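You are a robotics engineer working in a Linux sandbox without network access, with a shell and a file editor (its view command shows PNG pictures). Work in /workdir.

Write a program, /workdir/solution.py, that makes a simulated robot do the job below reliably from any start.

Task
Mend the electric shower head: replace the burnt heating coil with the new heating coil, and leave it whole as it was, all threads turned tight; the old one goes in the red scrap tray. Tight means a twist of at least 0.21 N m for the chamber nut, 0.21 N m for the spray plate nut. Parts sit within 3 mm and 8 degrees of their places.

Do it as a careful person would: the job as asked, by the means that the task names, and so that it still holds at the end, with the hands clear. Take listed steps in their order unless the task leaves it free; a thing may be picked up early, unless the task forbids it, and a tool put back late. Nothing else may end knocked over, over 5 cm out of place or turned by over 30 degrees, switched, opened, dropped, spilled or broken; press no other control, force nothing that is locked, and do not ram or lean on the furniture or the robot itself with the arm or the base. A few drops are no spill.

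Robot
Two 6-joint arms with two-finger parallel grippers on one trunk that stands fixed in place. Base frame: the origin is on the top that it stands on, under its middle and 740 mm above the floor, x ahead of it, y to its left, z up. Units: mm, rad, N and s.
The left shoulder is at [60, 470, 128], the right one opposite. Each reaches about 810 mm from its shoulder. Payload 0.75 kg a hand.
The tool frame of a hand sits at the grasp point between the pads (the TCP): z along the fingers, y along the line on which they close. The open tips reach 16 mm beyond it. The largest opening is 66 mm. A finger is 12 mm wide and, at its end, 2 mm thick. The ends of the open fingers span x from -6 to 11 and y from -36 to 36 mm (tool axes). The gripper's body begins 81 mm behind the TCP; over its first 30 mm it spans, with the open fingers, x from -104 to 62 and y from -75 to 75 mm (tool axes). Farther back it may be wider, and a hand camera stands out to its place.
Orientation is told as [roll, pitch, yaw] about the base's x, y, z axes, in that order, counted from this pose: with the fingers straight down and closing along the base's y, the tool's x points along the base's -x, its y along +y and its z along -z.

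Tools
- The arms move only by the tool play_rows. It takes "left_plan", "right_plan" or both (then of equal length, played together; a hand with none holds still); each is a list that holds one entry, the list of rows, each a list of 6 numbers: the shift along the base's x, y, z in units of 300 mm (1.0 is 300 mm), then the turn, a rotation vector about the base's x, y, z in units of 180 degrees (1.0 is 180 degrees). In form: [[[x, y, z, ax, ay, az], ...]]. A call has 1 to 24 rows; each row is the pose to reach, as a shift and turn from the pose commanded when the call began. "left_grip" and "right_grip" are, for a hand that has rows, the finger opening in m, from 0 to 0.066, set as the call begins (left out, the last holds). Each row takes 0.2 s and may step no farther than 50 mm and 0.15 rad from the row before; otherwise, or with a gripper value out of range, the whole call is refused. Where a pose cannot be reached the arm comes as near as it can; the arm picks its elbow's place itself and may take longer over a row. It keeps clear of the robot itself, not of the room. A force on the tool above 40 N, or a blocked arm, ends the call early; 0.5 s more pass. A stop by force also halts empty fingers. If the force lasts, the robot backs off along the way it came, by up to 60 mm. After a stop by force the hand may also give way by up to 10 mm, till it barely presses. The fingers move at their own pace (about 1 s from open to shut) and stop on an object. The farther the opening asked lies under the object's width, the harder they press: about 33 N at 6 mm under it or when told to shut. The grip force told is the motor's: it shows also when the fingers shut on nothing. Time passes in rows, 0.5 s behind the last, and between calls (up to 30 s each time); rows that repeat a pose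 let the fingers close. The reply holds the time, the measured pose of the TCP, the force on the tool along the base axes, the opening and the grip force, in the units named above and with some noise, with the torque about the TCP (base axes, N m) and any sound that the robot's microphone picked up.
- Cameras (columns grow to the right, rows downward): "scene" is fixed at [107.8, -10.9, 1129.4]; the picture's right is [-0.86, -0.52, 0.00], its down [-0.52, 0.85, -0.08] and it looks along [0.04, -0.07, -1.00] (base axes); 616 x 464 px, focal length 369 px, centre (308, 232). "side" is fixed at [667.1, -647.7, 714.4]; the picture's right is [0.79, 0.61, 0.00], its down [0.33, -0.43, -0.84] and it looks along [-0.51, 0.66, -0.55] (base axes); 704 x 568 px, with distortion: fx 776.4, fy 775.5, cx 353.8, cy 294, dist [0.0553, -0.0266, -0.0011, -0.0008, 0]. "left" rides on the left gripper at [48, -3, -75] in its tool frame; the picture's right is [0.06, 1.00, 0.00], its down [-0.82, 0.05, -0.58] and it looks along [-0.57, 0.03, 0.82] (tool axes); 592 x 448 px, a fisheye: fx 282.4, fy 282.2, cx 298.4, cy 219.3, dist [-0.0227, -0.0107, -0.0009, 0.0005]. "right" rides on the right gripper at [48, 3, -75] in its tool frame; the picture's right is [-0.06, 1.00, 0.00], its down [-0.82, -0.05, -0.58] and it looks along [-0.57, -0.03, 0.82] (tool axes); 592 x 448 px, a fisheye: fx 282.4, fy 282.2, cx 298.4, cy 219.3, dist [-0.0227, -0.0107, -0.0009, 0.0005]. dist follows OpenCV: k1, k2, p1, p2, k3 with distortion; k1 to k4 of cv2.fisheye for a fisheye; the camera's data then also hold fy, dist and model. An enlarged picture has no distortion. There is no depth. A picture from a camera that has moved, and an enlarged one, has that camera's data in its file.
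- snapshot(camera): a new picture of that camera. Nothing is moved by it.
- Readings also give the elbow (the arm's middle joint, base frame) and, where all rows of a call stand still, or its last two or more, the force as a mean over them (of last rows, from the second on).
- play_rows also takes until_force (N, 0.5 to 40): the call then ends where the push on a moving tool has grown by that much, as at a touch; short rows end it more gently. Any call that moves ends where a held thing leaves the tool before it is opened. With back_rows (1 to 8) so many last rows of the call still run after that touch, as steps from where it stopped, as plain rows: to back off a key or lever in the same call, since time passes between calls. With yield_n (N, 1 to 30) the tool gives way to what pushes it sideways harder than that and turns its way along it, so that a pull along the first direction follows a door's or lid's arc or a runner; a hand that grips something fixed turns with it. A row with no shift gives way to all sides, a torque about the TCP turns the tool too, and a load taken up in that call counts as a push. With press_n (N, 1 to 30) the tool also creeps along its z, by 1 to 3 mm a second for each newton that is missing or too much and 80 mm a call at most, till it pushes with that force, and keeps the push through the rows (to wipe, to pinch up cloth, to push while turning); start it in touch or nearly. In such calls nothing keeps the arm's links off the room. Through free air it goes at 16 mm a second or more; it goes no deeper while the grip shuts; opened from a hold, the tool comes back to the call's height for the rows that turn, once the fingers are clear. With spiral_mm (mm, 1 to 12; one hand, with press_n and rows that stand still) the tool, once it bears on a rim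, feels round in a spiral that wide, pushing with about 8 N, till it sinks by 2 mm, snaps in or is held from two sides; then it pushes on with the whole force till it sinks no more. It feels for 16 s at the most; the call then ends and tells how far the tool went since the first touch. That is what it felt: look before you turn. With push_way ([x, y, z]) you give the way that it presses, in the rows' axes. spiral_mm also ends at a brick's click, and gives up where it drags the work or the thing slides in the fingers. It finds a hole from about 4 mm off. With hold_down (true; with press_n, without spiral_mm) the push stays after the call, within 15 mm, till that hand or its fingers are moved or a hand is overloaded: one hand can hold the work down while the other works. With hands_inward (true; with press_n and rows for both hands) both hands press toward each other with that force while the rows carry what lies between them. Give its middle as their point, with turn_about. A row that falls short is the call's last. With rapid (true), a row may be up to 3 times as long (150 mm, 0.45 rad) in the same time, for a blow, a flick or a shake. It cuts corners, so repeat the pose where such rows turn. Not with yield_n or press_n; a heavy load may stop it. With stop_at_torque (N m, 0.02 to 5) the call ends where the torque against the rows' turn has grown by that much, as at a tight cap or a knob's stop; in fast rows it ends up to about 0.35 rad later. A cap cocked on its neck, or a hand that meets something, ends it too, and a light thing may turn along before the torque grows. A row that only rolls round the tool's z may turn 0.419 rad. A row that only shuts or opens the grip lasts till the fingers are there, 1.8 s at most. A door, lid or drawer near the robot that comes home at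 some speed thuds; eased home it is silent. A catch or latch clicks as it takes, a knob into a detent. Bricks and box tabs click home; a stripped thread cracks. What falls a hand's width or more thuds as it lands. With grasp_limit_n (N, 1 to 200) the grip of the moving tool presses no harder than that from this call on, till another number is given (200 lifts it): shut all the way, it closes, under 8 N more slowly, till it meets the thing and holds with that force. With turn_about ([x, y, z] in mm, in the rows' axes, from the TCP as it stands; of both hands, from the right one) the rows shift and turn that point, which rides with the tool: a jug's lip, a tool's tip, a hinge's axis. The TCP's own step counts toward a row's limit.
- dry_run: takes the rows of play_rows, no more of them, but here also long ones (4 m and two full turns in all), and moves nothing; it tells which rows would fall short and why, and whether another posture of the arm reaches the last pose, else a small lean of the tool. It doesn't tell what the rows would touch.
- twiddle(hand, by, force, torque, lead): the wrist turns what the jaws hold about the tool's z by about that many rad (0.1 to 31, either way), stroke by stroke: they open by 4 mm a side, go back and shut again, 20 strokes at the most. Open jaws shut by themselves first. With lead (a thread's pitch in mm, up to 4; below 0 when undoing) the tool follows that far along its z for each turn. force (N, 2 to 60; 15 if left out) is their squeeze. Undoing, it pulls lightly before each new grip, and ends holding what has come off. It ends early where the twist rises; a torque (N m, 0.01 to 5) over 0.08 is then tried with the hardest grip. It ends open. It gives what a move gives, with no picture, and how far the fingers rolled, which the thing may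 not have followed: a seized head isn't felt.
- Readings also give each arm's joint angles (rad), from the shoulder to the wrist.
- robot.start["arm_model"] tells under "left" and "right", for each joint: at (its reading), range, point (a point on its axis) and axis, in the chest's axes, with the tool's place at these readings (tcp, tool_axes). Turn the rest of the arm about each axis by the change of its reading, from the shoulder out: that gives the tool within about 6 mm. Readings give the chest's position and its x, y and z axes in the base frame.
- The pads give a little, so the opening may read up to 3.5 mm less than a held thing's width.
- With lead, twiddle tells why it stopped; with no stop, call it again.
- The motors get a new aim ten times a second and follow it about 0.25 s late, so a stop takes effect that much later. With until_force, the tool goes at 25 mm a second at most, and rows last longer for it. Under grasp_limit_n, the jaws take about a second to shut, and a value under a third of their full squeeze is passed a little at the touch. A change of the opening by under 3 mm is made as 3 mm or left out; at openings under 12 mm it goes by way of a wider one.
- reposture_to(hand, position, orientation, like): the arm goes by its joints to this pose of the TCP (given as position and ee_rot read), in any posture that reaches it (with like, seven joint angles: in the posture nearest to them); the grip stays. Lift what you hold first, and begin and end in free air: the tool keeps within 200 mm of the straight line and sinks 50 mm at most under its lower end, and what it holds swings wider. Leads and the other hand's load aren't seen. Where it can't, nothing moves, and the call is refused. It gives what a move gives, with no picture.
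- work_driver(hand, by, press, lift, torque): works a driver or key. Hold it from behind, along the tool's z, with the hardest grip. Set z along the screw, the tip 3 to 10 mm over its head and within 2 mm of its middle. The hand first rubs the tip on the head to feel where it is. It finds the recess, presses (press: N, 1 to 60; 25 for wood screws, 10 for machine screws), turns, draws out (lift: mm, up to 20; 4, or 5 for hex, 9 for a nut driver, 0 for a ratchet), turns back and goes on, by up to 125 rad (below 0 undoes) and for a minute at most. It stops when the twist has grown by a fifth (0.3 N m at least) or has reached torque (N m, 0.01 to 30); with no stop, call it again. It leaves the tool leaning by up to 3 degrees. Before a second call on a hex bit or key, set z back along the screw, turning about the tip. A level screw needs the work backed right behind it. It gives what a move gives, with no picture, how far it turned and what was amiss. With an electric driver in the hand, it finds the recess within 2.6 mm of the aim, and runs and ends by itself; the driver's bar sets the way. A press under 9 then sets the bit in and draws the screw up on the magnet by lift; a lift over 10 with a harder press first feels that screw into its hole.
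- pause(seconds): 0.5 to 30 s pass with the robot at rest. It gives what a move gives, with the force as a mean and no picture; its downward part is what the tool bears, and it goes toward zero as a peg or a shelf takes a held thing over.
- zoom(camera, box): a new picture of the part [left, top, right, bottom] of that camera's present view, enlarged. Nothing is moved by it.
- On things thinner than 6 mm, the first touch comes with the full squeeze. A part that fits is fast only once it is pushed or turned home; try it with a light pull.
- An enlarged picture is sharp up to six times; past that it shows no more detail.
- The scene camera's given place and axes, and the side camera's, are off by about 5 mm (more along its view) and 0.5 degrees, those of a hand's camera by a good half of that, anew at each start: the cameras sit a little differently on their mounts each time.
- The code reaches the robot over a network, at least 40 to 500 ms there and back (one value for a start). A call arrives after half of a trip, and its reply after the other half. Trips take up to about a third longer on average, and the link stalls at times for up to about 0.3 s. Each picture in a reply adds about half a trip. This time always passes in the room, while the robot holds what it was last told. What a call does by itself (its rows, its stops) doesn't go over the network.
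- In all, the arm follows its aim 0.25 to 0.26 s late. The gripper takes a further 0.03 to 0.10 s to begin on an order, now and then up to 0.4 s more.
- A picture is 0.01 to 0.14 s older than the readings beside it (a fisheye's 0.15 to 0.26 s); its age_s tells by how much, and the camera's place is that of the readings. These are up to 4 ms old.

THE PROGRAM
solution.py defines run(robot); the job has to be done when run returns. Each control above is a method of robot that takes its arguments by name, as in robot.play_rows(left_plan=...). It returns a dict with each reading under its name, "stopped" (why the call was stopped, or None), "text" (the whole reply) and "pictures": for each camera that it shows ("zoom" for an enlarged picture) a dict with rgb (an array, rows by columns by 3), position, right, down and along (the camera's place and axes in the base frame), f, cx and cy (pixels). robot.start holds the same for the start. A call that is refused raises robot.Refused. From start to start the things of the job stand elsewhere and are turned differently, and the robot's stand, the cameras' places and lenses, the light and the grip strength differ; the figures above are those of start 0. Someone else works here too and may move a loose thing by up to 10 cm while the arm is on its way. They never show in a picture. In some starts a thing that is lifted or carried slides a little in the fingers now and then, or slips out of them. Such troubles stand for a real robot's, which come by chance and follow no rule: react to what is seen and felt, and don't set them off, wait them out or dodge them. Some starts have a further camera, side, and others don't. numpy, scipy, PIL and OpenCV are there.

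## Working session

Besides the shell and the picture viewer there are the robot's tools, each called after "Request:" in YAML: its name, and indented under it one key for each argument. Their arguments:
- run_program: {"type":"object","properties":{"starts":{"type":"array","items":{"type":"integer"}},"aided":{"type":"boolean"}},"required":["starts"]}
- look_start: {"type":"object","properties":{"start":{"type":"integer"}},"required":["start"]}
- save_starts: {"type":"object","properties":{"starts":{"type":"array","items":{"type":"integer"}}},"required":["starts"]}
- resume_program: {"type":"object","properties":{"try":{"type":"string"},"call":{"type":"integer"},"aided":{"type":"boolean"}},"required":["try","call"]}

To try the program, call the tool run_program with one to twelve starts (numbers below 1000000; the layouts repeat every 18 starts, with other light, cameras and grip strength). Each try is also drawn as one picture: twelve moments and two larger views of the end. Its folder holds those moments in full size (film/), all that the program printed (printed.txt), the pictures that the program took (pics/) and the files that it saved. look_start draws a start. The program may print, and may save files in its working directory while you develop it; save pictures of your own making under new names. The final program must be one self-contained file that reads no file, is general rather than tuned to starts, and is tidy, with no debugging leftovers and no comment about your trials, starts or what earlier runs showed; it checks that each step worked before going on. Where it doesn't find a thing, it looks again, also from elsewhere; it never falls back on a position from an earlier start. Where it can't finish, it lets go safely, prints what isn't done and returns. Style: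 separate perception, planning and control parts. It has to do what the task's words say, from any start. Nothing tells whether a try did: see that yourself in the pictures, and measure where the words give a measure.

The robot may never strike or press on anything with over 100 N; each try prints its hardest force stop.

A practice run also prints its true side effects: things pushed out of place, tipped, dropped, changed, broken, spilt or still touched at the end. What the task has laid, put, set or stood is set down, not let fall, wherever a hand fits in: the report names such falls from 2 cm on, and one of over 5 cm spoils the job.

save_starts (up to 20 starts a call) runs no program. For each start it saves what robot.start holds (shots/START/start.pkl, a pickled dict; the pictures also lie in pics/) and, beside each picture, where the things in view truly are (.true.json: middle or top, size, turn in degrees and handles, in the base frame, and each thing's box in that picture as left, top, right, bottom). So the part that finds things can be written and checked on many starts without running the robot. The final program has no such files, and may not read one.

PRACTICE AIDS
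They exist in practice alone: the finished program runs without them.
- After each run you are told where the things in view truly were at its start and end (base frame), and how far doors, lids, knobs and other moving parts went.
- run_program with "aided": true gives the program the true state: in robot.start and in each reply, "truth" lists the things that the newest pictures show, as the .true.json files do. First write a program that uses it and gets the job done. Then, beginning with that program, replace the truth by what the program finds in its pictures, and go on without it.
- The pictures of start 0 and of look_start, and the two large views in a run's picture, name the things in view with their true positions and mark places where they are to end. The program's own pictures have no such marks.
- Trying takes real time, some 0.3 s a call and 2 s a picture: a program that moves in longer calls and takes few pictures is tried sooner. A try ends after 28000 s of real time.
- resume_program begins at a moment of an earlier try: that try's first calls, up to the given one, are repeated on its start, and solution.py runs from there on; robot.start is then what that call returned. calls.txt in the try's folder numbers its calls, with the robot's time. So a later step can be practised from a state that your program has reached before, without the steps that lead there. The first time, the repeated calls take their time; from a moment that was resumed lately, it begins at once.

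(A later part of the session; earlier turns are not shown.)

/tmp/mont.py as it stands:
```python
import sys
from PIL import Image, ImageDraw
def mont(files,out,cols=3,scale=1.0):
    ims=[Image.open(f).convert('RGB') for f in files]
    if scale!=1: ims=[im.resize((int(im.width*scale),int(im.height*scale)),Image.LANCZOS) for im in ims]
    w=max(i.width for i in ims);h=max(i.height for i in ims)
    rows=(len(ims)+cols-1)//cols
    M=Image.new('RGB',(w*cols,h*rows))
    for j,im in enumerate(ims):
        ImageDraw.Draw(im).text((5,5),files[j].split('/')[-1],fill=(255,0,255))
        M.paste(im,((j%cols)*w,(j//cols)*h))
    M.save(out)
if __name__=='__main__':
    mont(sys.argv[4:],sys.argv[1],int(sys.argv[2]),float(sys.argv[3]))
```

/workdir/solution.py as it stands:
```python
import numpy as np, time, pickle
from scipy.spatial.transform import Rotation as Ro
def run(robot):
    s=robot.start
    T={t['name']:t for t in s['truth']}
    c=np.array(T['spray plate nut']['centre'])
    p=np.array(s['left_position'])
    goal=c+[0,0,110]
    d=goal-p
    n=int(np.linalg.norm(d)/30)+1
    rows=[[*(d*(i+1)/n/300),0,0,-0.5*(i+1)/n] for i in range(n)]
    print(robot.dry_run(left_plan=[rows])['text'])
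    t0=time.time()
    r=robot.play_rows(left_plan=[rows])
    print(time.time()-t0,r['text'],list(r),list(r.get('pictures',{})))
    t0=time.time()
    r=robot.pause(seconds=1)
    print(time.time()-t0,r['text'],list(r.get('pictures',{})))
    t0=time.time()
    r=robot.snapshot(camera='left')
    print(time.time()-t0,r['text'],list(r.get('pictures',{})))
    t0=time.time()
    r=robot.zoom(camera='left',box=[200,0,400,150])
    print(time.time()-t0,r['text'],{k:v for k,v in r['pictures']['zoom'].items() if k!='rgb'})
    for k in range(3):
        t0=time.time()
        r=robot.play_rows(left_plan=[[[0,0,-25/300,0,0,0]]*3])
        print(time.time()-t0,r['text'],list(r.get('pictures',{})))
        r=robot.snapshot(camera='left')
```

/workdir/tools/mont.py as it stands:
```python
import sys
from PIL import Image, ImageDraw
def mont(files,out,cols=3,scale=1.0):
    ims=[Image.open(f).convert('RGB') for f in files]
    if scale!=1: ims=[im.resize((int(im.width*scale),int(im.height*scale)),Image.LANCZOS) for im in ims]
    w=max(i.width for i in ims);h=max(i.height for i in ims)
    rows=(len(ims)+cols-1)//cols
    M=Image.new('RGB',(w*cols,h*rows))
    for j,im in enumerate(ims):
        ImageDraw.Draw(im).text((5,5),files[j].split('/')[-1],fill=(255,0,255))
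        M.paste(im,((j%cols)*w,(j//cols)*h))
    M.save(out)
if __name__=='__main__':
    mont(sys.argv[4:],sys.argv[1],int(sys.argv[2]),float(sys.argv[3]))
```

Request:
run_program:
  starts: [2]
  aided: true

```text
start 2: the program ran to its end; ended at 10 s after 11 calls; force stops 0; side effects: none; picture: runs/003_start2/film.png
truly, at the start (base frame, mm): shower head body middle [157.0, 13.0, 64.0], turned -75.0 degrees; spreader bowl middle [135.0, 7.0, 74.0], turned -75.0 degrees; spray plate middle [135.0, 7.0, 103.0], turned -75.0 degrees; new heating coil middle [30.0, -317.0, 17.0], turned 170.0 degrees; spray plate nut middle [135.0, 7.0, 123.0], turned -75.0 degrees; scrap tray top [234.0, -273.0, 4.0], turned -101.0 degrees; red scrap tray middle [234.0, -273.0, 13.0], turned -101.0 degrees; shower head leaflet middle [442.0, -99.0, 133.0], turned -91.0 degrees; spare coil board middle [71.0, -230.0, 5.0], turned -108.0 degrees
truly, at the end (base frame, mm): shower head body middle [157.0, 13.0, 64.0], turned -75.0 degrees; spreader bowl middle [135.0, 7.0, 74.0], turned -75.0 degrees; spray plate middle [135.0, 7.0, 103.0], turned -75.0 degrees; new heating coil middle [30.0, -317.0, 17.0], turned 170.0 degrees; spray plate nut middle [135.0, 7.0, 123.0], turned -75.0 degrees; scrap tray top [234.0, -273.0, 4.0], turned -101.0 degrees; spare coil board middle [71.0, -230.0, 5.0], turned -108.0 degrees; shower head leaflet middle [442.0, -99.0, 133.0], turned -91.0 degrees; red scrap tray middle [234.0, -273.0, 13.0], turned -101.0 degrees
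e_s: 7.2
left_position: [136.5, 6.0, 201.0]
left_ee_rot: [-0.004, 0.023, -1.574]
left_force: [1.1, -9.5, 4.4]
left_mean force: [1.24, -8.91, 3.84]
left_ft_torque: [0.23, 0.13, 0.03]
left_width: 65.9
left_gripper_force: 0.1
left_joint angles: [1.408, 0.417, 0.0, 1.08, 0.0, 1.669, -0.166]
left_elbow: [87.9, 295.7, 378.1]
right_position: [246.1, -337.6, 373.7]
right_ee_rot: [-0.007, 0.013, 0.003]
right_force: [0.0, -0.3, -1.3]
right_mean force: [-0.49, -0.97, -1.39]
right_ft_torque: [0.13, -0.06, 0.05]
right_width: 65.9
right_gripper_force: 0.0
right_joint angles: [0.616, -0.305, 0.0, 1.386, 0.002, 2.075, 0.613]
right_elbow: [32.9, -488.8, 432.0]
left joints allow a turn about the tool's z of: [2.793, -3.142]
chest position: [0.0, -0.1, 128.1]
chest axes: [[1.0, 0.0, 0.0], [0.0, 1.0, 0.0], [0.0, 0.0, 1.0]] []
1.2554845809936523 time_s: 8.6
left_position: [136.2, 7.0, 171.3]
left_ee_rot: [-0.005, 0.032, -1.574]
left_force: [2.5, -10.4, 2.5]
left_mean force: [1.85, -11.64, 2.42]
left_ft_torque: [0.2, 0.14, 0.02]
left_width: 65.9
left_gripper_force: 0.1
left_joint angles: [1.408, 0.415, 0.0, 1.18, 0.0, 1.578, -0.166]
left_elbow: [87.8, 297.0, 378.1]
right_position: [246.1, -337.6, 373.7]
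right_ee_rot: [-0.007, 0.013, 0.003]
right_force: [-0.4, -1.0, -1.7]
right_mean force: [-0.95, -0.85, -1.5]
right_ft_torque: [0.1, -0.1, 0.04]
right_width: 65.9
right_gripper_force: 0.1
right_joint angles: [0.616, -0.305, 0.0, 1.386, 0.002, 2.077, 0.613]
right_elbow: [32.9, -488.8, 432.0]
left joints allow a turn about the tool's z of: [2.793, -3.142]
chest position: [0.0, -0.1, 128.1]
chest axes: [[1.0, 0.0, 0.0], [0.0, 1.0, 0.0], [0.0, 0.0, 1.0]] []
1.2078886032104492 time_s: 10.0
left_position: [136.0, 7.6, 149.9]
left_ee_rot: [-0.004, 0.026, -1.574]
left_force: [1.6, -9.9, 2.2]
left_mean force: [1.67, -10.41, 2.21]
left_ft_torque: [0.25, 0.11, 0.0]
left_width: 65.9
left_gripper_force: 0.1
left_joint angles: [1.408, 0.415, 0.0, 1.253, 0.0, 1.501, -0.166]
left_elbow: [88.0, 297.0, 379.0]
right_position: [246.1, -337.6, 373.7]
right_ee_rot: [-0.007, 0.013, 0.003]
right_force: [-0.9, -0.9, -0.6]
right_mean force: [-0.61, -0.64, -1.09]
right_ft_torque: [0.09, -0.06, 0.04]
right_width: 65.9
right_gripper_force: 0.1
right_joint angles: [0.616, -0.305, 0.0, 1.386, 0.002, 2.077, 0.614]
right_elbow: [32.9, -488.8, 432.0]
left joints allow a turn about the tool's z of: [2.793, -3.142]
chest position: [0.0, -0.1, 128.1]
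chest axes: [[1.0, 0.0, 0.0], [0.0, 1.0, 0.0], [0.0, 0.0, 1.0]] []
```

```bash
cd /workdir; d=$(ls -d runs/* | tail -1); cat $d/printed.txt; ls $d/pics; cat $d/calls.txt
```

```text
every row is in reach
3.784332752227783 time_s: 4.1
left_position: [134.7, 8.7, 230.4]
left_ee_rot: [-0.004, 0.016, -1.569]
left_force: [-0.5, 12.2, -6.7]
left_ft_torque: [-0.2, 0.06, 0.03]
left_width: 65.9
left_gripper_force: 0.1
left_joint angles: [1.41, 0.414, 0.0, 0.984, 0.0, 1.759, -0.161]
left_elbow: [88.1, 297.0, 379.0]
right_position: [246.2, -337.6, 373.6]
right_ee_rot: [-0.005, 0.012, 0.003]
right_force: [-1.9, -1.0, -1.7]
right_ft_torque: [0.19, -0.12, 0.04]
right_width: 65.9
right_gripper_force: 0.0
right_joint angles: [0.616, -0.305, 0.0, 1.386, 0.003, 2.075, 0.613]
right_elbow: [32.9, -488.8, 432.0]
left joints allow a turn about the tool's z of: [2.793, -3.142]
chest position: [0.0, -0.1, 128.1]
chest axes: [[1.0, 0.0, 0.0], [0.0, 1.0, 0.0], [0.0, 0.0, 1.0]] ['stopped', 'text', 'time_s', 'left_position', 'left_ee_rot', 'left_force', 'left_ft_torque', 'left_width', 'left_gripper_force', 'left_joint angles', 'left_elbow', 'right_position', 'right_ee_rot', 'right_force', 'right_ft_torque', 'right_width', 'right_gripper_force', 'right_joint angles', 'right_elbow', "left joints allow a turn about the tool's z of", 'chest position', 'chest axes', 'truth', 'pictures'] []
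1.4189035892486572 time_s: 5.7
left_position: [135.0, 7.6, 230.5]
left_ee_rot: [-0.002, 0.014, -1.571]
left_force: [-1.3, 8.5, -4.0]
left_mean force: [-1.35, 9.37, -4.39]
left_ft_torque: [-0.1, 0.06, -0.01]
left_width: 65.9
left_gripper_force: 0.0
left_joint angles: [1.41, 0.417, 0.0, 0.979, 0.0, 1.761, -0.161]
left_elbow: [87.9, 295.7, 378.1]
right_position: [246.1, -337.6, 373.7]
right_ee_rot: [-0.007, 0.013, 0.003]
right_force: [-0.6, -1.3, -1.9]
right_mean force: [-0.44, -1.13, -1.63]
right_ft_torque: [0.11, -0.1, 0.02]
right_width: 65.9
right_gripper_force: 0.1
right_joint angles: [0.616, -0.305, 0.0, 1.386, 0.003, 2.075, 0.613]
right_elbow: [32.9, -488.8, 432.0]
chest position: [0.0, -0.1, 128.1]
chest axes: [[1.0, 0.0, 0.0], [0.0, 1.0, 0.0], [0.0, 0.0, 1.0]] []
1.0221457481384277 taken ['left']
0.88246750831604 2.11 times; it has an f, cx and cy of its own {'position': array([131.8,  53.8, 306.8]), 'right': array([ 0.9983,  0.0592, -0.0026]), 'down': array([ 0.0504, -0.8256,  0.5619]), 'along': array([ 0.0311, -0.5611, -0.8272]), 'f': 596.1, 'cx': 290.4, 'cy': 696.2, 'age_s': 0.18}
1.2562904357910156 time_s: 7.2
left_position: [136.5, 6.0, 201.0]
left_ee_rot: [-0.004, 0.023, -1.574]
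left_force: [1.1, -9.5, 4.4]
left_mean force: [1.24, -8.91, 3.84]
left_ft_torque: [0.23, 0.13, 0.03]
left_width: 65.9
left_gripper_force: 0.1
left_joint angles: [1.408, 0.417, 0.0, 1.08, 0.0, 1.669, -0.166]
left_elbow: [87.9, 295.7, 378.1]
right_position: [246.1, -337.6, 373.7]
right_ee_rot: [-0.007, 0.013, 0.003]
right_force: [0.0, -0.3, -1.3]
right_mean force: [-0.49, -0.97, -1.39]
right_ft_torque: [0.13, -0.06, 0.05]
right_width: 65.9
right_gripper_force: 0.0
right_joint angles: [0.616, -0.305, 0.0, 1.386, 0.002, 2.075, 0.613]
right_elbow: [32.9, -488.8, 432.0]
left joints allow a turn about the tool's z of: [2.793, -3.142]
chest position: [0.0, -0.1, 128.1]
chest axes: [[1.0, 0.0, 0.0], [0.0, 1.0, 0.0], [0.0, 0.0, 1.0]] []
1.2554845809936523 time_s: 8.6
left_position: [136.2, 7.0, 171.3]
left_ee_rot: [-0.005, 0.032, -1.574]
left_force: [2.5, -10.4, 2.5]
left_mean force: [1.85, -11.64, 2.42]
left_ft_torque: [0.2, 0.14, 0.02]
left_width: 65.9
left_gripper_force: 0.1
left_joint angles: [1.408, 0.415, 0.0, 1.18, 0.0, 1.578, -0.166]
left_elbow: [87.8, 297.0, 378.1]
right_position: [246.1, -337.6, 373.7]
right_ee_rot: [-0.007, 0.013, 0.003]
right_force: [-0.4, -1.0, -1.7]
right_mean force: [-0.95, -0.85, -1.5]
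right_ft_torque: [0.1, -0.1, 0.04]
right_width: 65.9
right_gripper_force: 0.1
right_joint angles: [0.616, -0.305, 0.0, 1.386, 0.002, 2.077, 0.613]
right_elbow: [32.9, -488.8, 432.0]
left joints allow a turn about the tool's z of: [2.793, -3.142]
chest position: [0.0, -0.1, 128.1]
chest axes: [[1.0, 0.0, 0.0], [0.0, 1.0, 0.0], [0.0, 0.0, 1.0]] []
1.2078886032104492 time_s: 10.0
left_position: [136.0, 7.6, 149.9]
left_ee_rot: [-0.004, 0.026, -1.574]
left_force: [1.6, -9.9, 2.2]
left_mean force: [1.67, -10.41, 2.21]
left_ft_torque: [0.25, 0.11, 0.0]
left_width: 65.9
left_gripper_force: 0.1
left_joint angles: [1.408, 0.415, 0.0, 1.253, 0.0, 1.501, -0.166]
left_elbow: [88.0, 297.0, 379.0]
right_position: [246.1, -337.6, 373.7]
right_ee_rot: [-0.007, 0.013, 0.003]
right_force: [-0.9, -0.9, -0.6]
right_mean force: [-0.61, -0.64, -1.09]
right_ft_torque: [0.09, -0.06, 0.04]
right_width: 65.9
right_gripper_force: 0.1
right_joint angles: [0.616, -0.305, 0.0, 1.386, 0.002, 2.077, 0.614]
right_elbow: [32.9, -488.8, 432.0]
left joints allow a turn about the tool's z of: [2.793, -3.142]
chest position: [0.0, -0.1, 128.1]
chest axes: [[1.0, 0.0, 0.0], [0.0, 1.0, 0.0], [0.0, 0.0, 1.0]] []
000_left.json
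000_left.png
000_right.json
000_right.png
000_scene.json
000_scene.png
000_side.json
000_side.png
005_left.json
005_left.png
006_zoom.json
006_zoom.png
008_left.json
008_left.png
010_left.json
010_left.png
012_left.json
012_left.png
1 0.1 s dry_run
2 4.1 s play_rows
3 5.7 s pause
4 5.8 s snapshot
5 6.0 s zoom
6 7.2 s play_rows
7 7.3 s snapshot
8 8.6 s play_rows
9 8.7 s snapshot
10 10.0 s play_rows
11 10.1 s snapshot
```

```bash
cd /workdir; d=$(ls -d runs/* | tail -1); python3 tools/mont.py v/a.png 3 1 $d/pics/005_left.png $d/pics/006_zoom.png $d/pics/008_left.png $d/pics/010_left.png $d/pics/012_left.png; cat $d/pics/005_left.json; ls $d $d/film
```

```text
{"position": [131.8, 53.8, 306.8], "right": [0.9983, 0.0592, -0.0026], "down": [0.0504, -0.8257, 0.5619], "along": [0.031, -0.5611, -0.8272], "f": 282.4, "cx": 298.4, "cy": 219.3, "fy": 282.2, "dist": [-0.0227, -0.0107, -0.0009, 0.0005], "model": "fisheye", "age_s": 0.197}runs/003_start2:
calls.txt
film
film.png
pics
printed.txt
solution.py

runs/003_start2/film:
00_0s.png
01_0s.png
02_0s.png
03_6s.png
04_6s.png
05_6s.png
06_6s.png
07_6s.png
08_6s.png
09_10s.png
10_10s.png
11_10s.png
```

View /workdir/v/a.png

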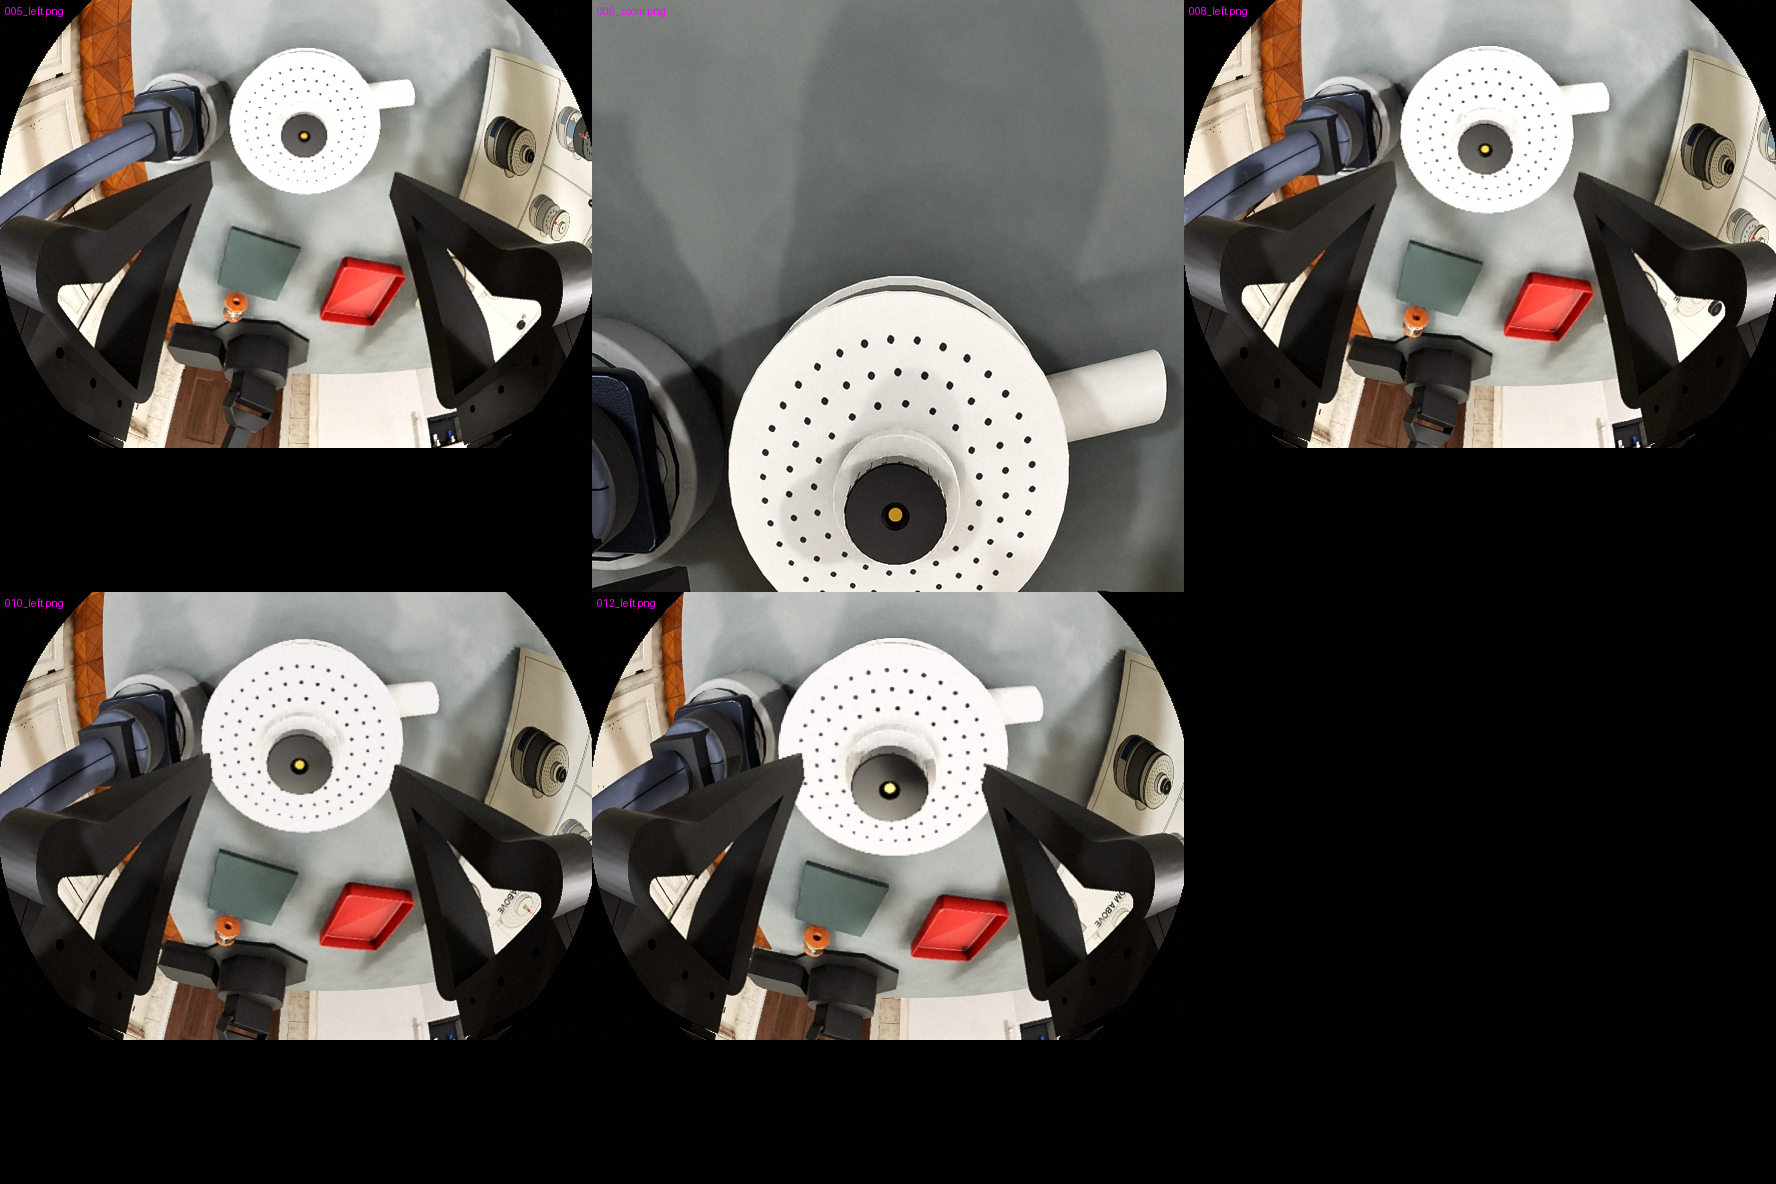

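View /workdir/runs/003_start2/film.png

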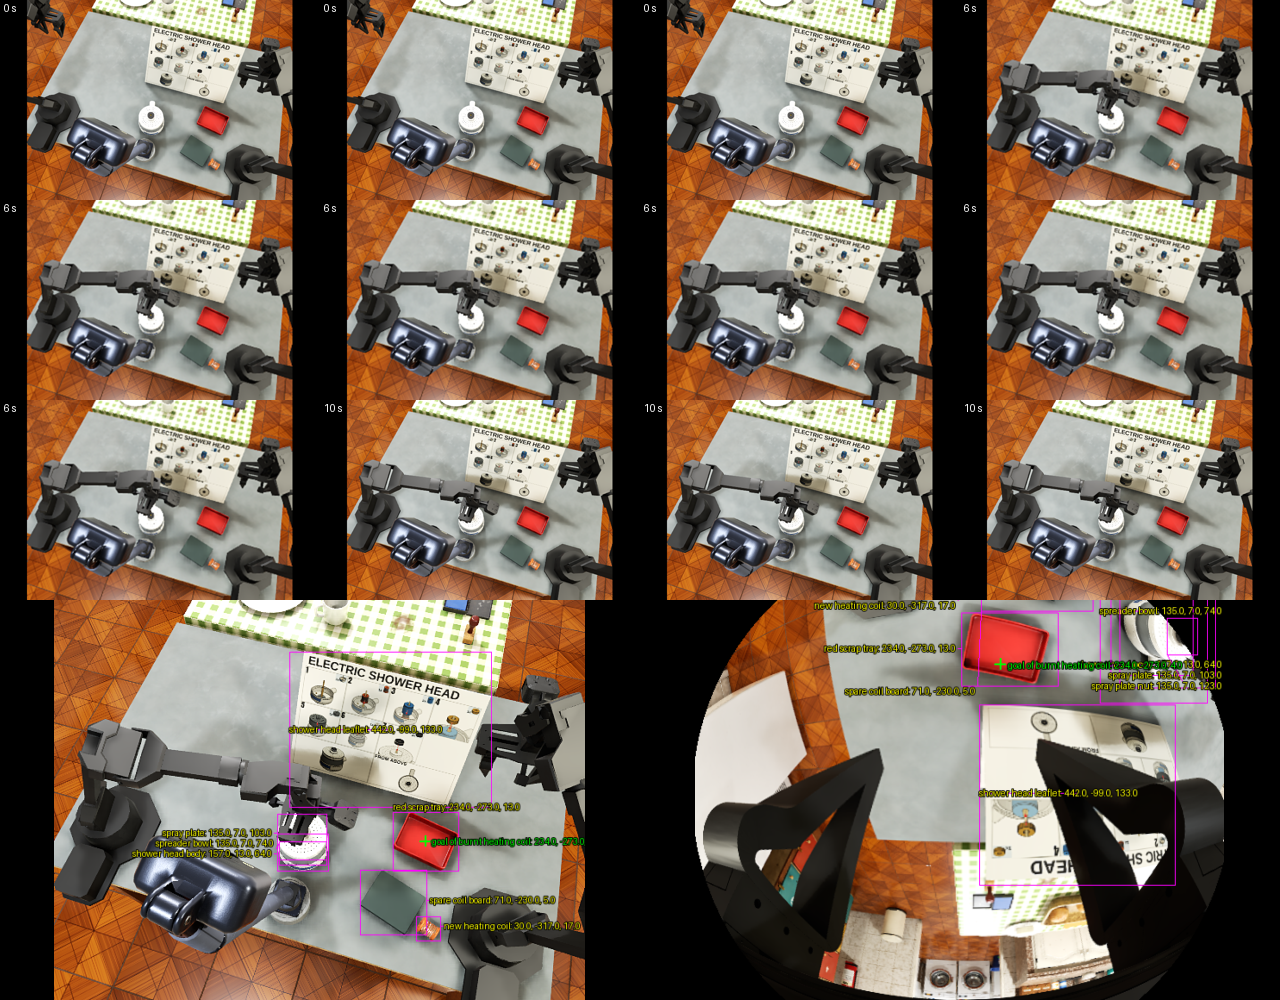

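```bash
cd /workdir; mkdir -p exp; cat > exp/base.py <<'E'
import numpy as np, time, pickle
from scipy.spatial.transform import Rotation as Ro
R0=np.diag([-1.,1,-1])
LOG=[]
def rot(rpy): return Ro.from_euler('xyz',rpy).as_matrix()@R0
class Arm:
    def __init__(s,robot,side):
        s.robot=robot; s.side=side; s.take(robot.start); s.cp=s.p.copy(); s.cR=s.R.copy()
    def take(s,r):
        s.r=r
        s.p=np.array(r[s.side+'_position']); s.R=rot(r[s.side+'_ee_rot']); s.q=np.array(r[s.side+'_joint angles'])
        s.F=np.array(r.get(s.side+'_mean force',r[s.side+'_force'])); s.w=r[s.side+'_width']
    def log(s,kind,r,**kw):
        LOG.append(dict(kind=kind,side=s.side,cp=s.cp.copy(),cR=s.cR.copy(),r={k:v for k,v in r.items() if k!='pictures'},**kw))
    def cmd(s,p=None,R=None,step=25,astep=0.12,hold=0,grip=None,**kw):
        p=s.cp if p is None else np.array(p,float); R=s.cR if R is None else R
        while True:
            d=p-s.cp; w=Ro.from_matrix(R@s.cR.T).as_rotvec()
            n=max(1,int(np.ceil(max(np.linalg.norm(d)/step,np.linalg.norm(w)/astep)-1e-6)))
            m=min(n,24-hold)
            rows=[[*(d*(i+1)/n/300),*(w*(i+1)/n/np.pi)] for i in range(m)]
            if m==n: rows+=[rows[-1]]*hold
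            a={s.side+'_plan':[[list(map(float,x)) for x in rows]]}
            if grip is not None: a[s.side+'_grip']=grip/1000
            r=s.robot.play_rows(**a,**kw)
            s.cp=s.cp+d*m/n; s.cR=Ro.from_rotvec(w*m/n).as_matrix()@s.cR
            s.take(r); s.log('rows',r,kw=kw)
            if r['stopped']: print('STOP',r['stopped'])
            if m==n or r['stopped']: return r
    def show(s,tag=''):
        e=Ro.from_matrix(s.R@s.cR.T).as_rotvec()
        print(tag,s.side,'t',s.r['time_s'],'cmd',s.cp.round(1),'p',s.p,'err',(s.p-s.cp).round(1),np.degrees(e).round(2),'F',s.F,'T',s.r[s.side+'_ft_torque'],'w',s.w,s.r[s.side+'_gripper_force'])
    def snap(s,cam=None):
        r=s.robot.snapshot(camera=cam or s.side); p=r['pictures'][cam or s.side]
        LOG.append(dict(kind='snap',side=s.side,cam=cam or s.side,cp=s.cp.copy(),cR=s.cR.copy(),r={k:v for k,v in s.r.items() if k!='pictures'},pic=p,truth=r.get('truth')))
        return p
    def zoom(s,box,cam=None):
        r=s.robot.zoom(camera=cam or s.side,box=box); p=r['pictures']['zoom']
        LOG.append(dict(kind='zoom',side=s.side,cam=cam or s.side,cp=s.cp.copy(),cR=s.cR.copy(),r={k:v for k,v in s.r.items() if k!='pictures'},pic=p,truth=r.get('truth')))
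        return p
def save(robot):
    pickle.dump(dict(log=LOG,start=dict(robot.start)),open('log.pkl','wb'))
E
cat exp/base.py > solution.py; cat >> solution.py <<'E'
def run(robot):
  try:
    s=robot.start
    T={t['name']:t for t in s['truth']}
    c=np.array(T['spray plate nut']['centre'])
    for side,sg in (('left',-1),('right',1)):
        A=Arm(robot,side)
        home=A.cp.copy(); hR=A.cR.copy()
        A.cmd([250,-sg*330,320],rot([0,0,sg*0.8]))
        y0=sg*1.45
        off=np.array([0,0,0]) if side=='left' else np.array([0,-20,0])
        A.cmd(c+off+[0,0,90],rot([0,0,y0]),hold=2); A.show(); A.snap()
        for d,rpy in [((0,0,60),(0,0,0)),((0,0,35),(0,0,0)),((0,0,60),(0,0,0)),((40,0,60),(0,0,0)),((0,-sg*40,60),(0,0,0)),((0,sg*20,60),(0,0,0)),((0,0,60),(0,0,0.6)),((0,0,60),(0,0,-0.6)),((0,0,60),(0,0,0)),((0,0,60),(0.2,0,0)),((0,0,60),(-0.2,0,0)),((0,0,60),(0,0.2,0)),((0,0,60),(0,-0.15,0)),((0,0,60),(0,0,0))]:
            A.cmd(c+off+d,rot(np.array(rpy)+[0,0,y0]),step=8,astep=0.08,hold=2); A.show(); A.snap()
        if side=='left':
          for ax in range(3):
            for sgn,n in ((1,5),(-1,9),(1,4)):
                for k in range(n):
                    d=np.zeros(3); d[ax]=sgn*2
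                    A.cmd(A.cp+d,hold=2); A.show('step%d'%ax)
                A.snap()
        A.cmd(c+off+[0,0,100]); A.cmd([250,-sg*330,320],rot([0,0,sg*0.8]))
  finally: save(robot)
E
```

```text
(no output)
```

Request:
run_program:
  starts: [2,5,9]
  aided: true

```text
start 2: the program ran to its end; ended at 155 s after 129 calls; force stops 0; side effects: none; picture: runs/004_start2/film.png
truly, at the start (base frame, mm): shower head body middle [157.0, 13.0, 64.0], turned -75.0 degrees; spreader bowl middle [135.0, 7.0, 74.0], turned -75.0 degrees; spray plate middle [135.0, 7.0, 103.0], turned -75.0 degrees; new heating coil middle [30.0, -317.0, 17.0], turned 170.0 degrees; spray plate nut middle [135.0, 7.0, 123.0], turned -75.0 degrees; scrap tray top [234.0, -273.0, 4.0], turned -101.0 degrees; red scrap tray middle [234.0, -273.0, 13.0], turned -101.0 degrees; shower head leaflet middle [442.0, -99.0, 133.0], turned -91.0 degrees; spare coil board middle [71.0, -230.0, 5.0], turned -108.0 degrees
truly, at the end (base frame, mm): shower head body middle [157.0, 13.0, 64.0], turned -75.0 degrees; spreader bowl middle [135.0, 7.0, 74.0], turned -75.0 degrees; spray plate middle [135.0, 7.0, 103.0], turned -75.0 degrees; new heating coil middle [30.0, -317.0, 17.0], turned 170.0 degrees; spray plate nut middle [135.0, 7.0, 123.0], turned -75.0 degrees; scrap tray top [234.0, -273.0, 4.0], turned -101.0 degrees; red scrap tray middle [234.0, -273.0, 13.0], turned -101.0 degrees; shower head leaflet middle [442.0, -99.0, 133.0], turned -91.0 degrees; spare coil board middle [71.0, -230.0, 5.0], turned -108.0 degrees
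 0.02] w 65.9 0.0
step2 left t 105.8 cmd [135.   7. 183.] p [134.    8.7 169.7] err [ -1.    1.7 -13.3] [1.46 0.35 0.  ] F [-0.39  1.86 -4.5 ] T [-0.22, -0.02, 0.04] w 65.9 0.0
 right t 116.8 cmd [135. -13. 213.] p [134.7 -16.7 208.9] err [-0.3 -3.7 -4.1] [-0.45  0.58 -0.29] F [ -1.94 -10.21  -4.53] T [0.17, -0.03, 0.01] w 65.9 0.0
 right t 118.8 cmd [135. -13. 183.] p [135.1 -14.3 183.8] err [ 0.1 -1.3  0.8] [-0.06  0.47 -0.4 ] F [0.78 2.5  3.46] T [-0.16, 0.03, 0.0] w 65.9 0.0
 right t 120.8 cmd [135. -13. 158.] p [135.  -14.5 158.8] err [ 0.  -1.5  0.8] [ 0.06  0.45 -0.29] F [0.17 0.96 3.5 ] T [-0.17, 0.02, -0.04] w 65.9 0.1
 right t 122.7 cmd [135. -13. 183.] p [134.8 -15.8 177.5] err [-0.2 -2.8 -5.5] [-0.63  0.54 -0.29] F [-1.31 -9.28 -3.95] T [0.2, -0.05, 0.02] w 65.9 0.0
 right t 124.9 cmd [175. -13. 183.] p [173.2 -16.6 179.1] err [-1.8 -3.6 -3.9] [-0.43  0.69 -0.29] F [ -2.67 -10.73  -4.21] T [0.19, -0.05, -0.02] w 65.9 0.1
 right t 127.7 cmd [135. -53. 183.] p [136.3 -52.4 172.5] err [  1.3   0.6 -10.5] [-1.23  0.79 -0.06] F [ 2.34 11.66  2.23] T [-0.16, 0.04, 0.03] w 65.9 0.1
 right t 130.4 cmd [135.   7. 183.] p [134.2   2.9 177.5] err [-0.8 -4.1 -5.5] [-0.45  0.57 -0.06] F [ -1.76 -11.72  -3.96] T [0.18, -0.02, -0.01] w 65.9 0.0
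 right t 133.2 cmd [135. -13. 183.] p [134.1 -11.6 170.6] err [ -0.9   1.4 -12.4] [-1.6   0.97  0.1 ] F [ 2.25 13.31  2.26] T [-0.05, 0.06, -0.02] w 65.9 0.0
 right t 137.4 cmd [135. -13. 183.] p [134.5 -14.1 171.2] err [ -0.5  -1.1 -11.8] [-1.28  0.36  0.24] F [ 0.45  2.33 -2.13] T [0.14, 0.06, 0.01] w 65.9 0.0
 right t 140.1 cmd [135. -13. 183.] p [133.8 -13.3 171.7] err [ -1.2  -0.3 -11.3] [-1.03  0.53 -0.29] F [1.2  7.69 0.76] T [-0.19, 0.12, -0.03] w 65.9 0.1
 right t 141.9 cmd [135. -13. 183.] p [133.2 -14.1 176.2] err [-1.8 -1.1 -6.8] [-0.53  0.35  0.06] F [0.41 1.63 0.29] T [0.02, -0.13, -0.01] w 65.9 0.0
 right t 144.1 cmd [135. -13. 183.] p [133.4 -13.6 175.4] err [-1.6 -0.6 -7.6] [-0.88  0.85  0.34] F [ 0.22  2.29 -0.29] T [-0.17, 0.1, 0.0] w 65.9 0.0
 right t 146.0 cmd [135. -13. 183.] p [133.9 -15.  179.2] err [-1.1 -2.  -3.8] [-0.58  0.47  0.03] F [ -2.1  -12.73  -4.05] T [0.2, -0.13, 0.0] w 65.9 0.0
 right t 148.2 cmd [135. -13. 183.] p [134.2 -12.3 171. ] err [ -0.8   0.7 -12. ] [-1.32  0.56  0.17] F [ 1.91 11.6   1.99] T [-0.19, 0.04, 0.0] w 65.9 0.1
 right t 149.8 cmd [135. -13. 183.] p [133.6 -14.8 178.7] err [-1.4 -1.8 -4.3] [-0.05  0.58  0.23] F [-1.48 -9.9  -3.16] T [0.19, -0.02, 0.01] w 65.9 0.2

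start 5: the program ran to its end; ended at 161 s after 129 calls; force stops 0; side effects: none; picture: runs/004_start5/film.png
truly, at the start (base frame, mm): shower head body middle [160.0, -22.0, 64.0], turned -91.0 degrees; spreader bowl middle [137.0, -22.0, 74.0], turned -91.0 degrees; spray plate middle [137.0, -22.0, 103.0], turned -91.0 degrees; new heating coil middle [11.0, -281.0, 29.0], turned 168.0 degrees; spray plate nut middle [137.0, -22.0, 123.0], turned -91.0 degrees; scrap tray top [202.0, -253.0, 4.0], turned -85.0 degrees; red scrap tray middle [202.0, -253.0, 13.0], turned -85.0 degrees
truly, at the end (base frame, mm): shower head body middle [160.0, -22.0, 64.0], turned -91.0 degrees; spreader bowl middle [137.0, -22.0, 74.0], turned -91.0 degrees; spray plate middle [137.0, -22.0, 103.0], turned -91.0 degrees; new heating coil middle [11.0, -281.0, 29.0], turned 168.0 degrees; spray plate nut middle [137.0, -22.0, 123.0], turned -91.0 degrees; scrap tray top [202.0, -253.0, 4.0], turned -85.0 degrees; red scrap tray middle [202.0, -253.0, 13.0], turned -85.0 degrees; spare coil board middle [51.0, -231.0, 5.0], turned -98.0 degrees; shower head leaflet middle [445.0, 52.0, 133.0], turned -70.0 degrees
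-0.19, -0.05, 0.04] w 66.1 0.0
step2 left t 110.5 cmd [137. -22. 183.] p [137.4 -22.  170.9] err [  0.4   0.  -12.1] [ 1.19  0.14 -0.06] F [-0.68  3.4  -4.17] T [-0.21, -0.06, 0.0] w 66.1 0.0
 right t 121.6 cmd [137. -42. 213.] p [137.1 -46.6 210.3] err [ 0.1 -4.6 -2.7] [-0.5   0.18 -0.34] F [-1.37 -8.28 -3.01] T [-0.21, 0.03, 0.0] w 66.1 0.1
 right t 123.7 cmd [137. -42. 183.] p [137.5 -43.5 185.7] err [ 0.5 -1.5  2.7] [ 0.53  0.05 -0.34] F [0.3  1.43 3.96] T [-0.2, 0.01, 0.0] w 66.1 0.0
 right t 125.7 cmd [137. -42. 158.] p [137.5 -43.1 160.3] err [ 0.5 -1.1  2.3] [ 0.41  0.06 -0.34] F [0.34 1.56 3.47] T [-0.2, -0.01, -0.01] w 66.1 0.1
 right t 127.8 cmd [137. -42. 183.] p [137.3 -43.9 178.3] err [ 0.3 -1.9 -4.7] [-0.38  0.16 -0.29] F [-1.13 -6.78 -3.52] T [0.21, -0.03, 0.02] w 66.1 0.1
 right t 130.0 cmd [177. -42. 183.] p [175.3 -44.3 179.6] err [-1.7 -2.3 -3.4] [-0.22  0.08 -0.06] F [-2.55 -9.02 -3.36] T [0.1, -0.11, -0.01] w 66.1 0.1
 right t 132.9 cmd [137. -82. 183.] p [137.4 -81.2 176.5] err [ 0.4  0.8 -6.5] [-0.78  0.27 -0.06] F [ 2.14 10.05  2.2 ] T [-0.2, 0.03, 0.01] w 66.1 0.0
 right t 135.8 cmd [137. -22. 183.] p [137.7 -24.9 179.5] err [ 0.7 -2.9 -3.5] [-0.1   0.13 -0.06] F [-1.26 -9.93 -3.59] T [0.18, -0.01, 0.02] w 66.1 0.0
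 right t 138.8 cmd [137. -42. 183.] p [134.7 -41.3 173.1] err [-2.3  0.7 -9.9] [-1.21  0.34  0.05] F [ 1.73 10.94  1.91] T [-0.19, -0.04, -0.02] w 66.1 0.0
 right t 143.1 cmd [137. -42. 183.] p [136.1 -42.7 174.3] err [-0.9 -0.7 -8.7] [-1.29 -0.08  0.01] F [ 0.14 -0.07 -2.34] T [-0.22, -0.07, 0.02] w 66.1 0.0
 right t 146.0 cmd [137. -42. 183.] p [135.3 -41.8 174.7] err [-1.7  0.2 -8.3] [-0.97  0.12 -0.17] F [ 0.9   5.72 -0.09] T [-0.2, -0.04, -0.03] w 66.1 0.1
 right t 147.8 cmd [137. -42. 183.] p [134.9 -42.9 178.8] err [-2.1 -0.9 -4.2] [-0.29 -0.02 -0.11] F [-1.32 -3.96 -2.22] T [0.17, -0.19, -0.04] w 66.1 0.0
 right t 150.1 cmd [137. -42. 183.] p [136.6 -40.9 176.9] err [-0.4  1.1 -6.1] [-0.53  0.41  0.11] F [1.   9.29 2.26] T [-0.17, 0.11, 0.01] w 66.1 0.0
 right t 152.2 cmd [137. -42. 183.] p [134.1 -43.8 180.3] err [-2.9 -1.8 -2.7] [-0.11  0.01  0.11] F [ -2.   -10.19  -3.66] T [0.22, -0.1, -0.01] w 66.1 0.1
 right t 154.4 cmd [137. -42. 183.] p [135.  -41.2 173.6] err [-2.   0.8 -9.4] [-1.48  0.18  0.23] F [ 1.41 10.31  2.24] T [-0.23, -0.04, -0.01] w 66.1 0.0
 right t 156.1 cmd [137. -42. 183.] p [135.4 -44.8 179.5] err [-1.6 -2.8 -3.5] [-0.11  0.01 -0.17] F [-1.49 -8.89 -3.57] T [0.22, 0.05, -0.01] w 66.1 0.0

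start 9: the program ran to its end; ended at 211 s after 129 calls; force stops 0; side effects: none; picture: runs/004_start9/film.png
truly, at the start (base frame, mm): shower head body middle [189.0, 14.0, 64.0], turned -58.0 degrees; spreader bowl middle [170.0, 2.0, 74.0], turned -58.0 degrees; spray plate middle [170.0, 2.0, 103.0], turned -58.0 degrees; new heating coil middle [82.0, -212.0, 29.0], turned -77.0 degrees; spray plate nut middle [170.0, 2.0, 123.0], turned -58.0 degrees; scrap tray top [226.0, -216.0, 4.0], turned -118.0 degrees; red scrap tray middle [226.0, -216.0, 13.0], turned -118.0 degrees; shower head leaflet middle [452.0, 87.0, 133.0], turned -79.0 degrees
truly, at the end (base frame, mm): shower head body middle [189.0, 14.0, 64.0], turned -58.0 degrees; spreader bowl middle [170.0, 2.0, 74.0], turned -58.0 degrees; spray plate middle [170.0, 2.0, 103.0], turned -58.0 degrees; new heating coil middle [82.0, -212.0, 29.0], turned -77.0 degrees; spray plate nut middle [170.0, 2.0, 123.0], turned -58.0 degrees; scrap tray top [226.0, -216.0, 4.0], turned -118.0 degrees; red scrap tray middle [226.0, -216.0, 13.0], turned -118.0 degrees; shower head leaflet middle [452.0, 87.0, 133.0], turned -79.0 degrees; spare coil board middle [43.0, -208.0, 5.0], turned -72.0 degrees
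0.07, 0.0] w 66.1 0.0
step2 left t 146.1 cmd [170.   2. 183.] p [169.    3.2 172.7] err [ -1.    1.2 -10.3] [0.94 0.34 0.  ] F [-0.53  2.29 -4.33] T [-0.23, -0.1, 0.02] w 66.1 0.1
 right t 158.7 cmd [170. -18. 213.] p [170.7 -21.5 210.6] err [ 0.7 -3.5 -2.4] [-0.08  0.3  -0.17] F [-2.14 -9.75 -4.69] T [0.22, 0.0, 0.0] w 66.1 0.1
 right t 161.6 cmd [170. -18. 183.] p [170.  -19.2 183.4] err [ 0.  -1.2  0.4] [ 0.26  0.26 -0.11] F [1.03 2.76 3.35] T [-0.23, 0.15, 0.01] w 66.1 0.0
 right t 164.4 cmd [170. -18. 158.] p [170.1 -19.2 159.4] err [ 0.1 -1.2  1.4] [ 0.32  0.25 -0.11] F [0.38 1.48 3.67] T [-0.21, 0.12, 0.01] w 66.1 0.0
 right t 167.2 cmd [170. -18. 183.] p [169.2 -19.7 179.6] err [-0.8 -1.7 -3.4] [-0.19  0.31 -0.  ] F [-1.77 -7.94 -3.43] T [0.15, 0.02, 0.01] w 66.1 0.0
 right t 170.3 cmd [210. -18. 183.] p [208.3 -19.8 180.4] err [-1.7 -1.8 -2.6] [-0.19  0.31 -0.06] F [ -3.55 -10.7   -4.21] T [0.2, -0.04, -0.04] w 66.1 0.1
 right t 174.0 cmd [170. -58. 183.] p [170.2 -56.9 175.2] err [ 0.2  1.1 -7.8] [-0.98  0.52  0.23] F [ 3.28 10.88  2.14] T [-0.2, 0.13, -0.02] w 66.1 0.0
 right t 177.8 cmd [170.   2. 183.] p [169.1   0.4 180. ] err [-0.9 -1.6 -3. ] [-0.19  0.31  0.23] F [ -2.44 -10.84  -4.35] T [0.24, -0.02, 0.06] w 66.1 0.0
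 right t 181.6 cmd [170. -18. 183.] p [169.6 -17.8 171.9] err [ -0.4   0.2 -11.1] [-1.22  0.85 -0.07] F [ 2.93 12.89  2.6 ] T [-0.24, 0.05, -0.01] w 66.1 0.0
 right t 186.7 cmd [170. -18. 183.] p [170.1 -18.1 172.2] err [  0.1  -0.1 -10.8] [-1.26  0.04  0.29] F [1.7  7.14 0.1 ] T [0.04, 0.06, 0.03] w 66.1 0.1
 right t 190.3 cmd [170. -18. 183.] p [169.7 -18.1 172.7] err [ -0.3  -0.1 -10.3] [-0.92  0.52 -0.06] F [2.02 9.68 1.27] T [-0.15, -0.06, -0.04] w 66.1 0.0
 right t 193.0 cmd [170. -18. 183.] p [169.2 -20.7 180.6] err [-0.8 -2.7 -2.4] [-0.19 -0.15 -0.17] F [-3.22 -9.91 -3.66] T [0.19, -0.18, 0.0] w 66.1 0.1
 right t 196.4 cmd [170. -18. 183.] p [168.7 -17.6 172.7] err [ -1.3   0.4 -10.3] [-0.96  0.69  0.51] F [ 1.9  12.9   2.33] T [-0.23, 0.14, -0.02] w 66.1 0.0
 right t 199.3 cmd [170. -18. 183.] p [169.4 -20.3 180.4] err [-0.6 -2.3 -2.6] [-0.04  0.17 -0.32] F [ -2.58 -11.65  -4.21] T [0.19, -0.14, -0.03] w 66.1 0.0
 right t 202.5 cmd [170. -18. 183.] p [169.6 -17.4 172.8] err [ -0.4   0.6 -10.2] [-1.29  0.27  0.13] F [ 2.38 11.38  2.  ] T [-0.26, -0.03, 0.0] w 66.1 0.0
 right t 205.0 cmd [170. -18. 183.] p [169.8 -20.5 180.8] err [-0.2 -2.5 -2.2] [-0.19  0.31  0.11] F [-2.11 -9.23 -3.43] T [0.24, 0.04, 0.03] w 66.1 0.0
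```

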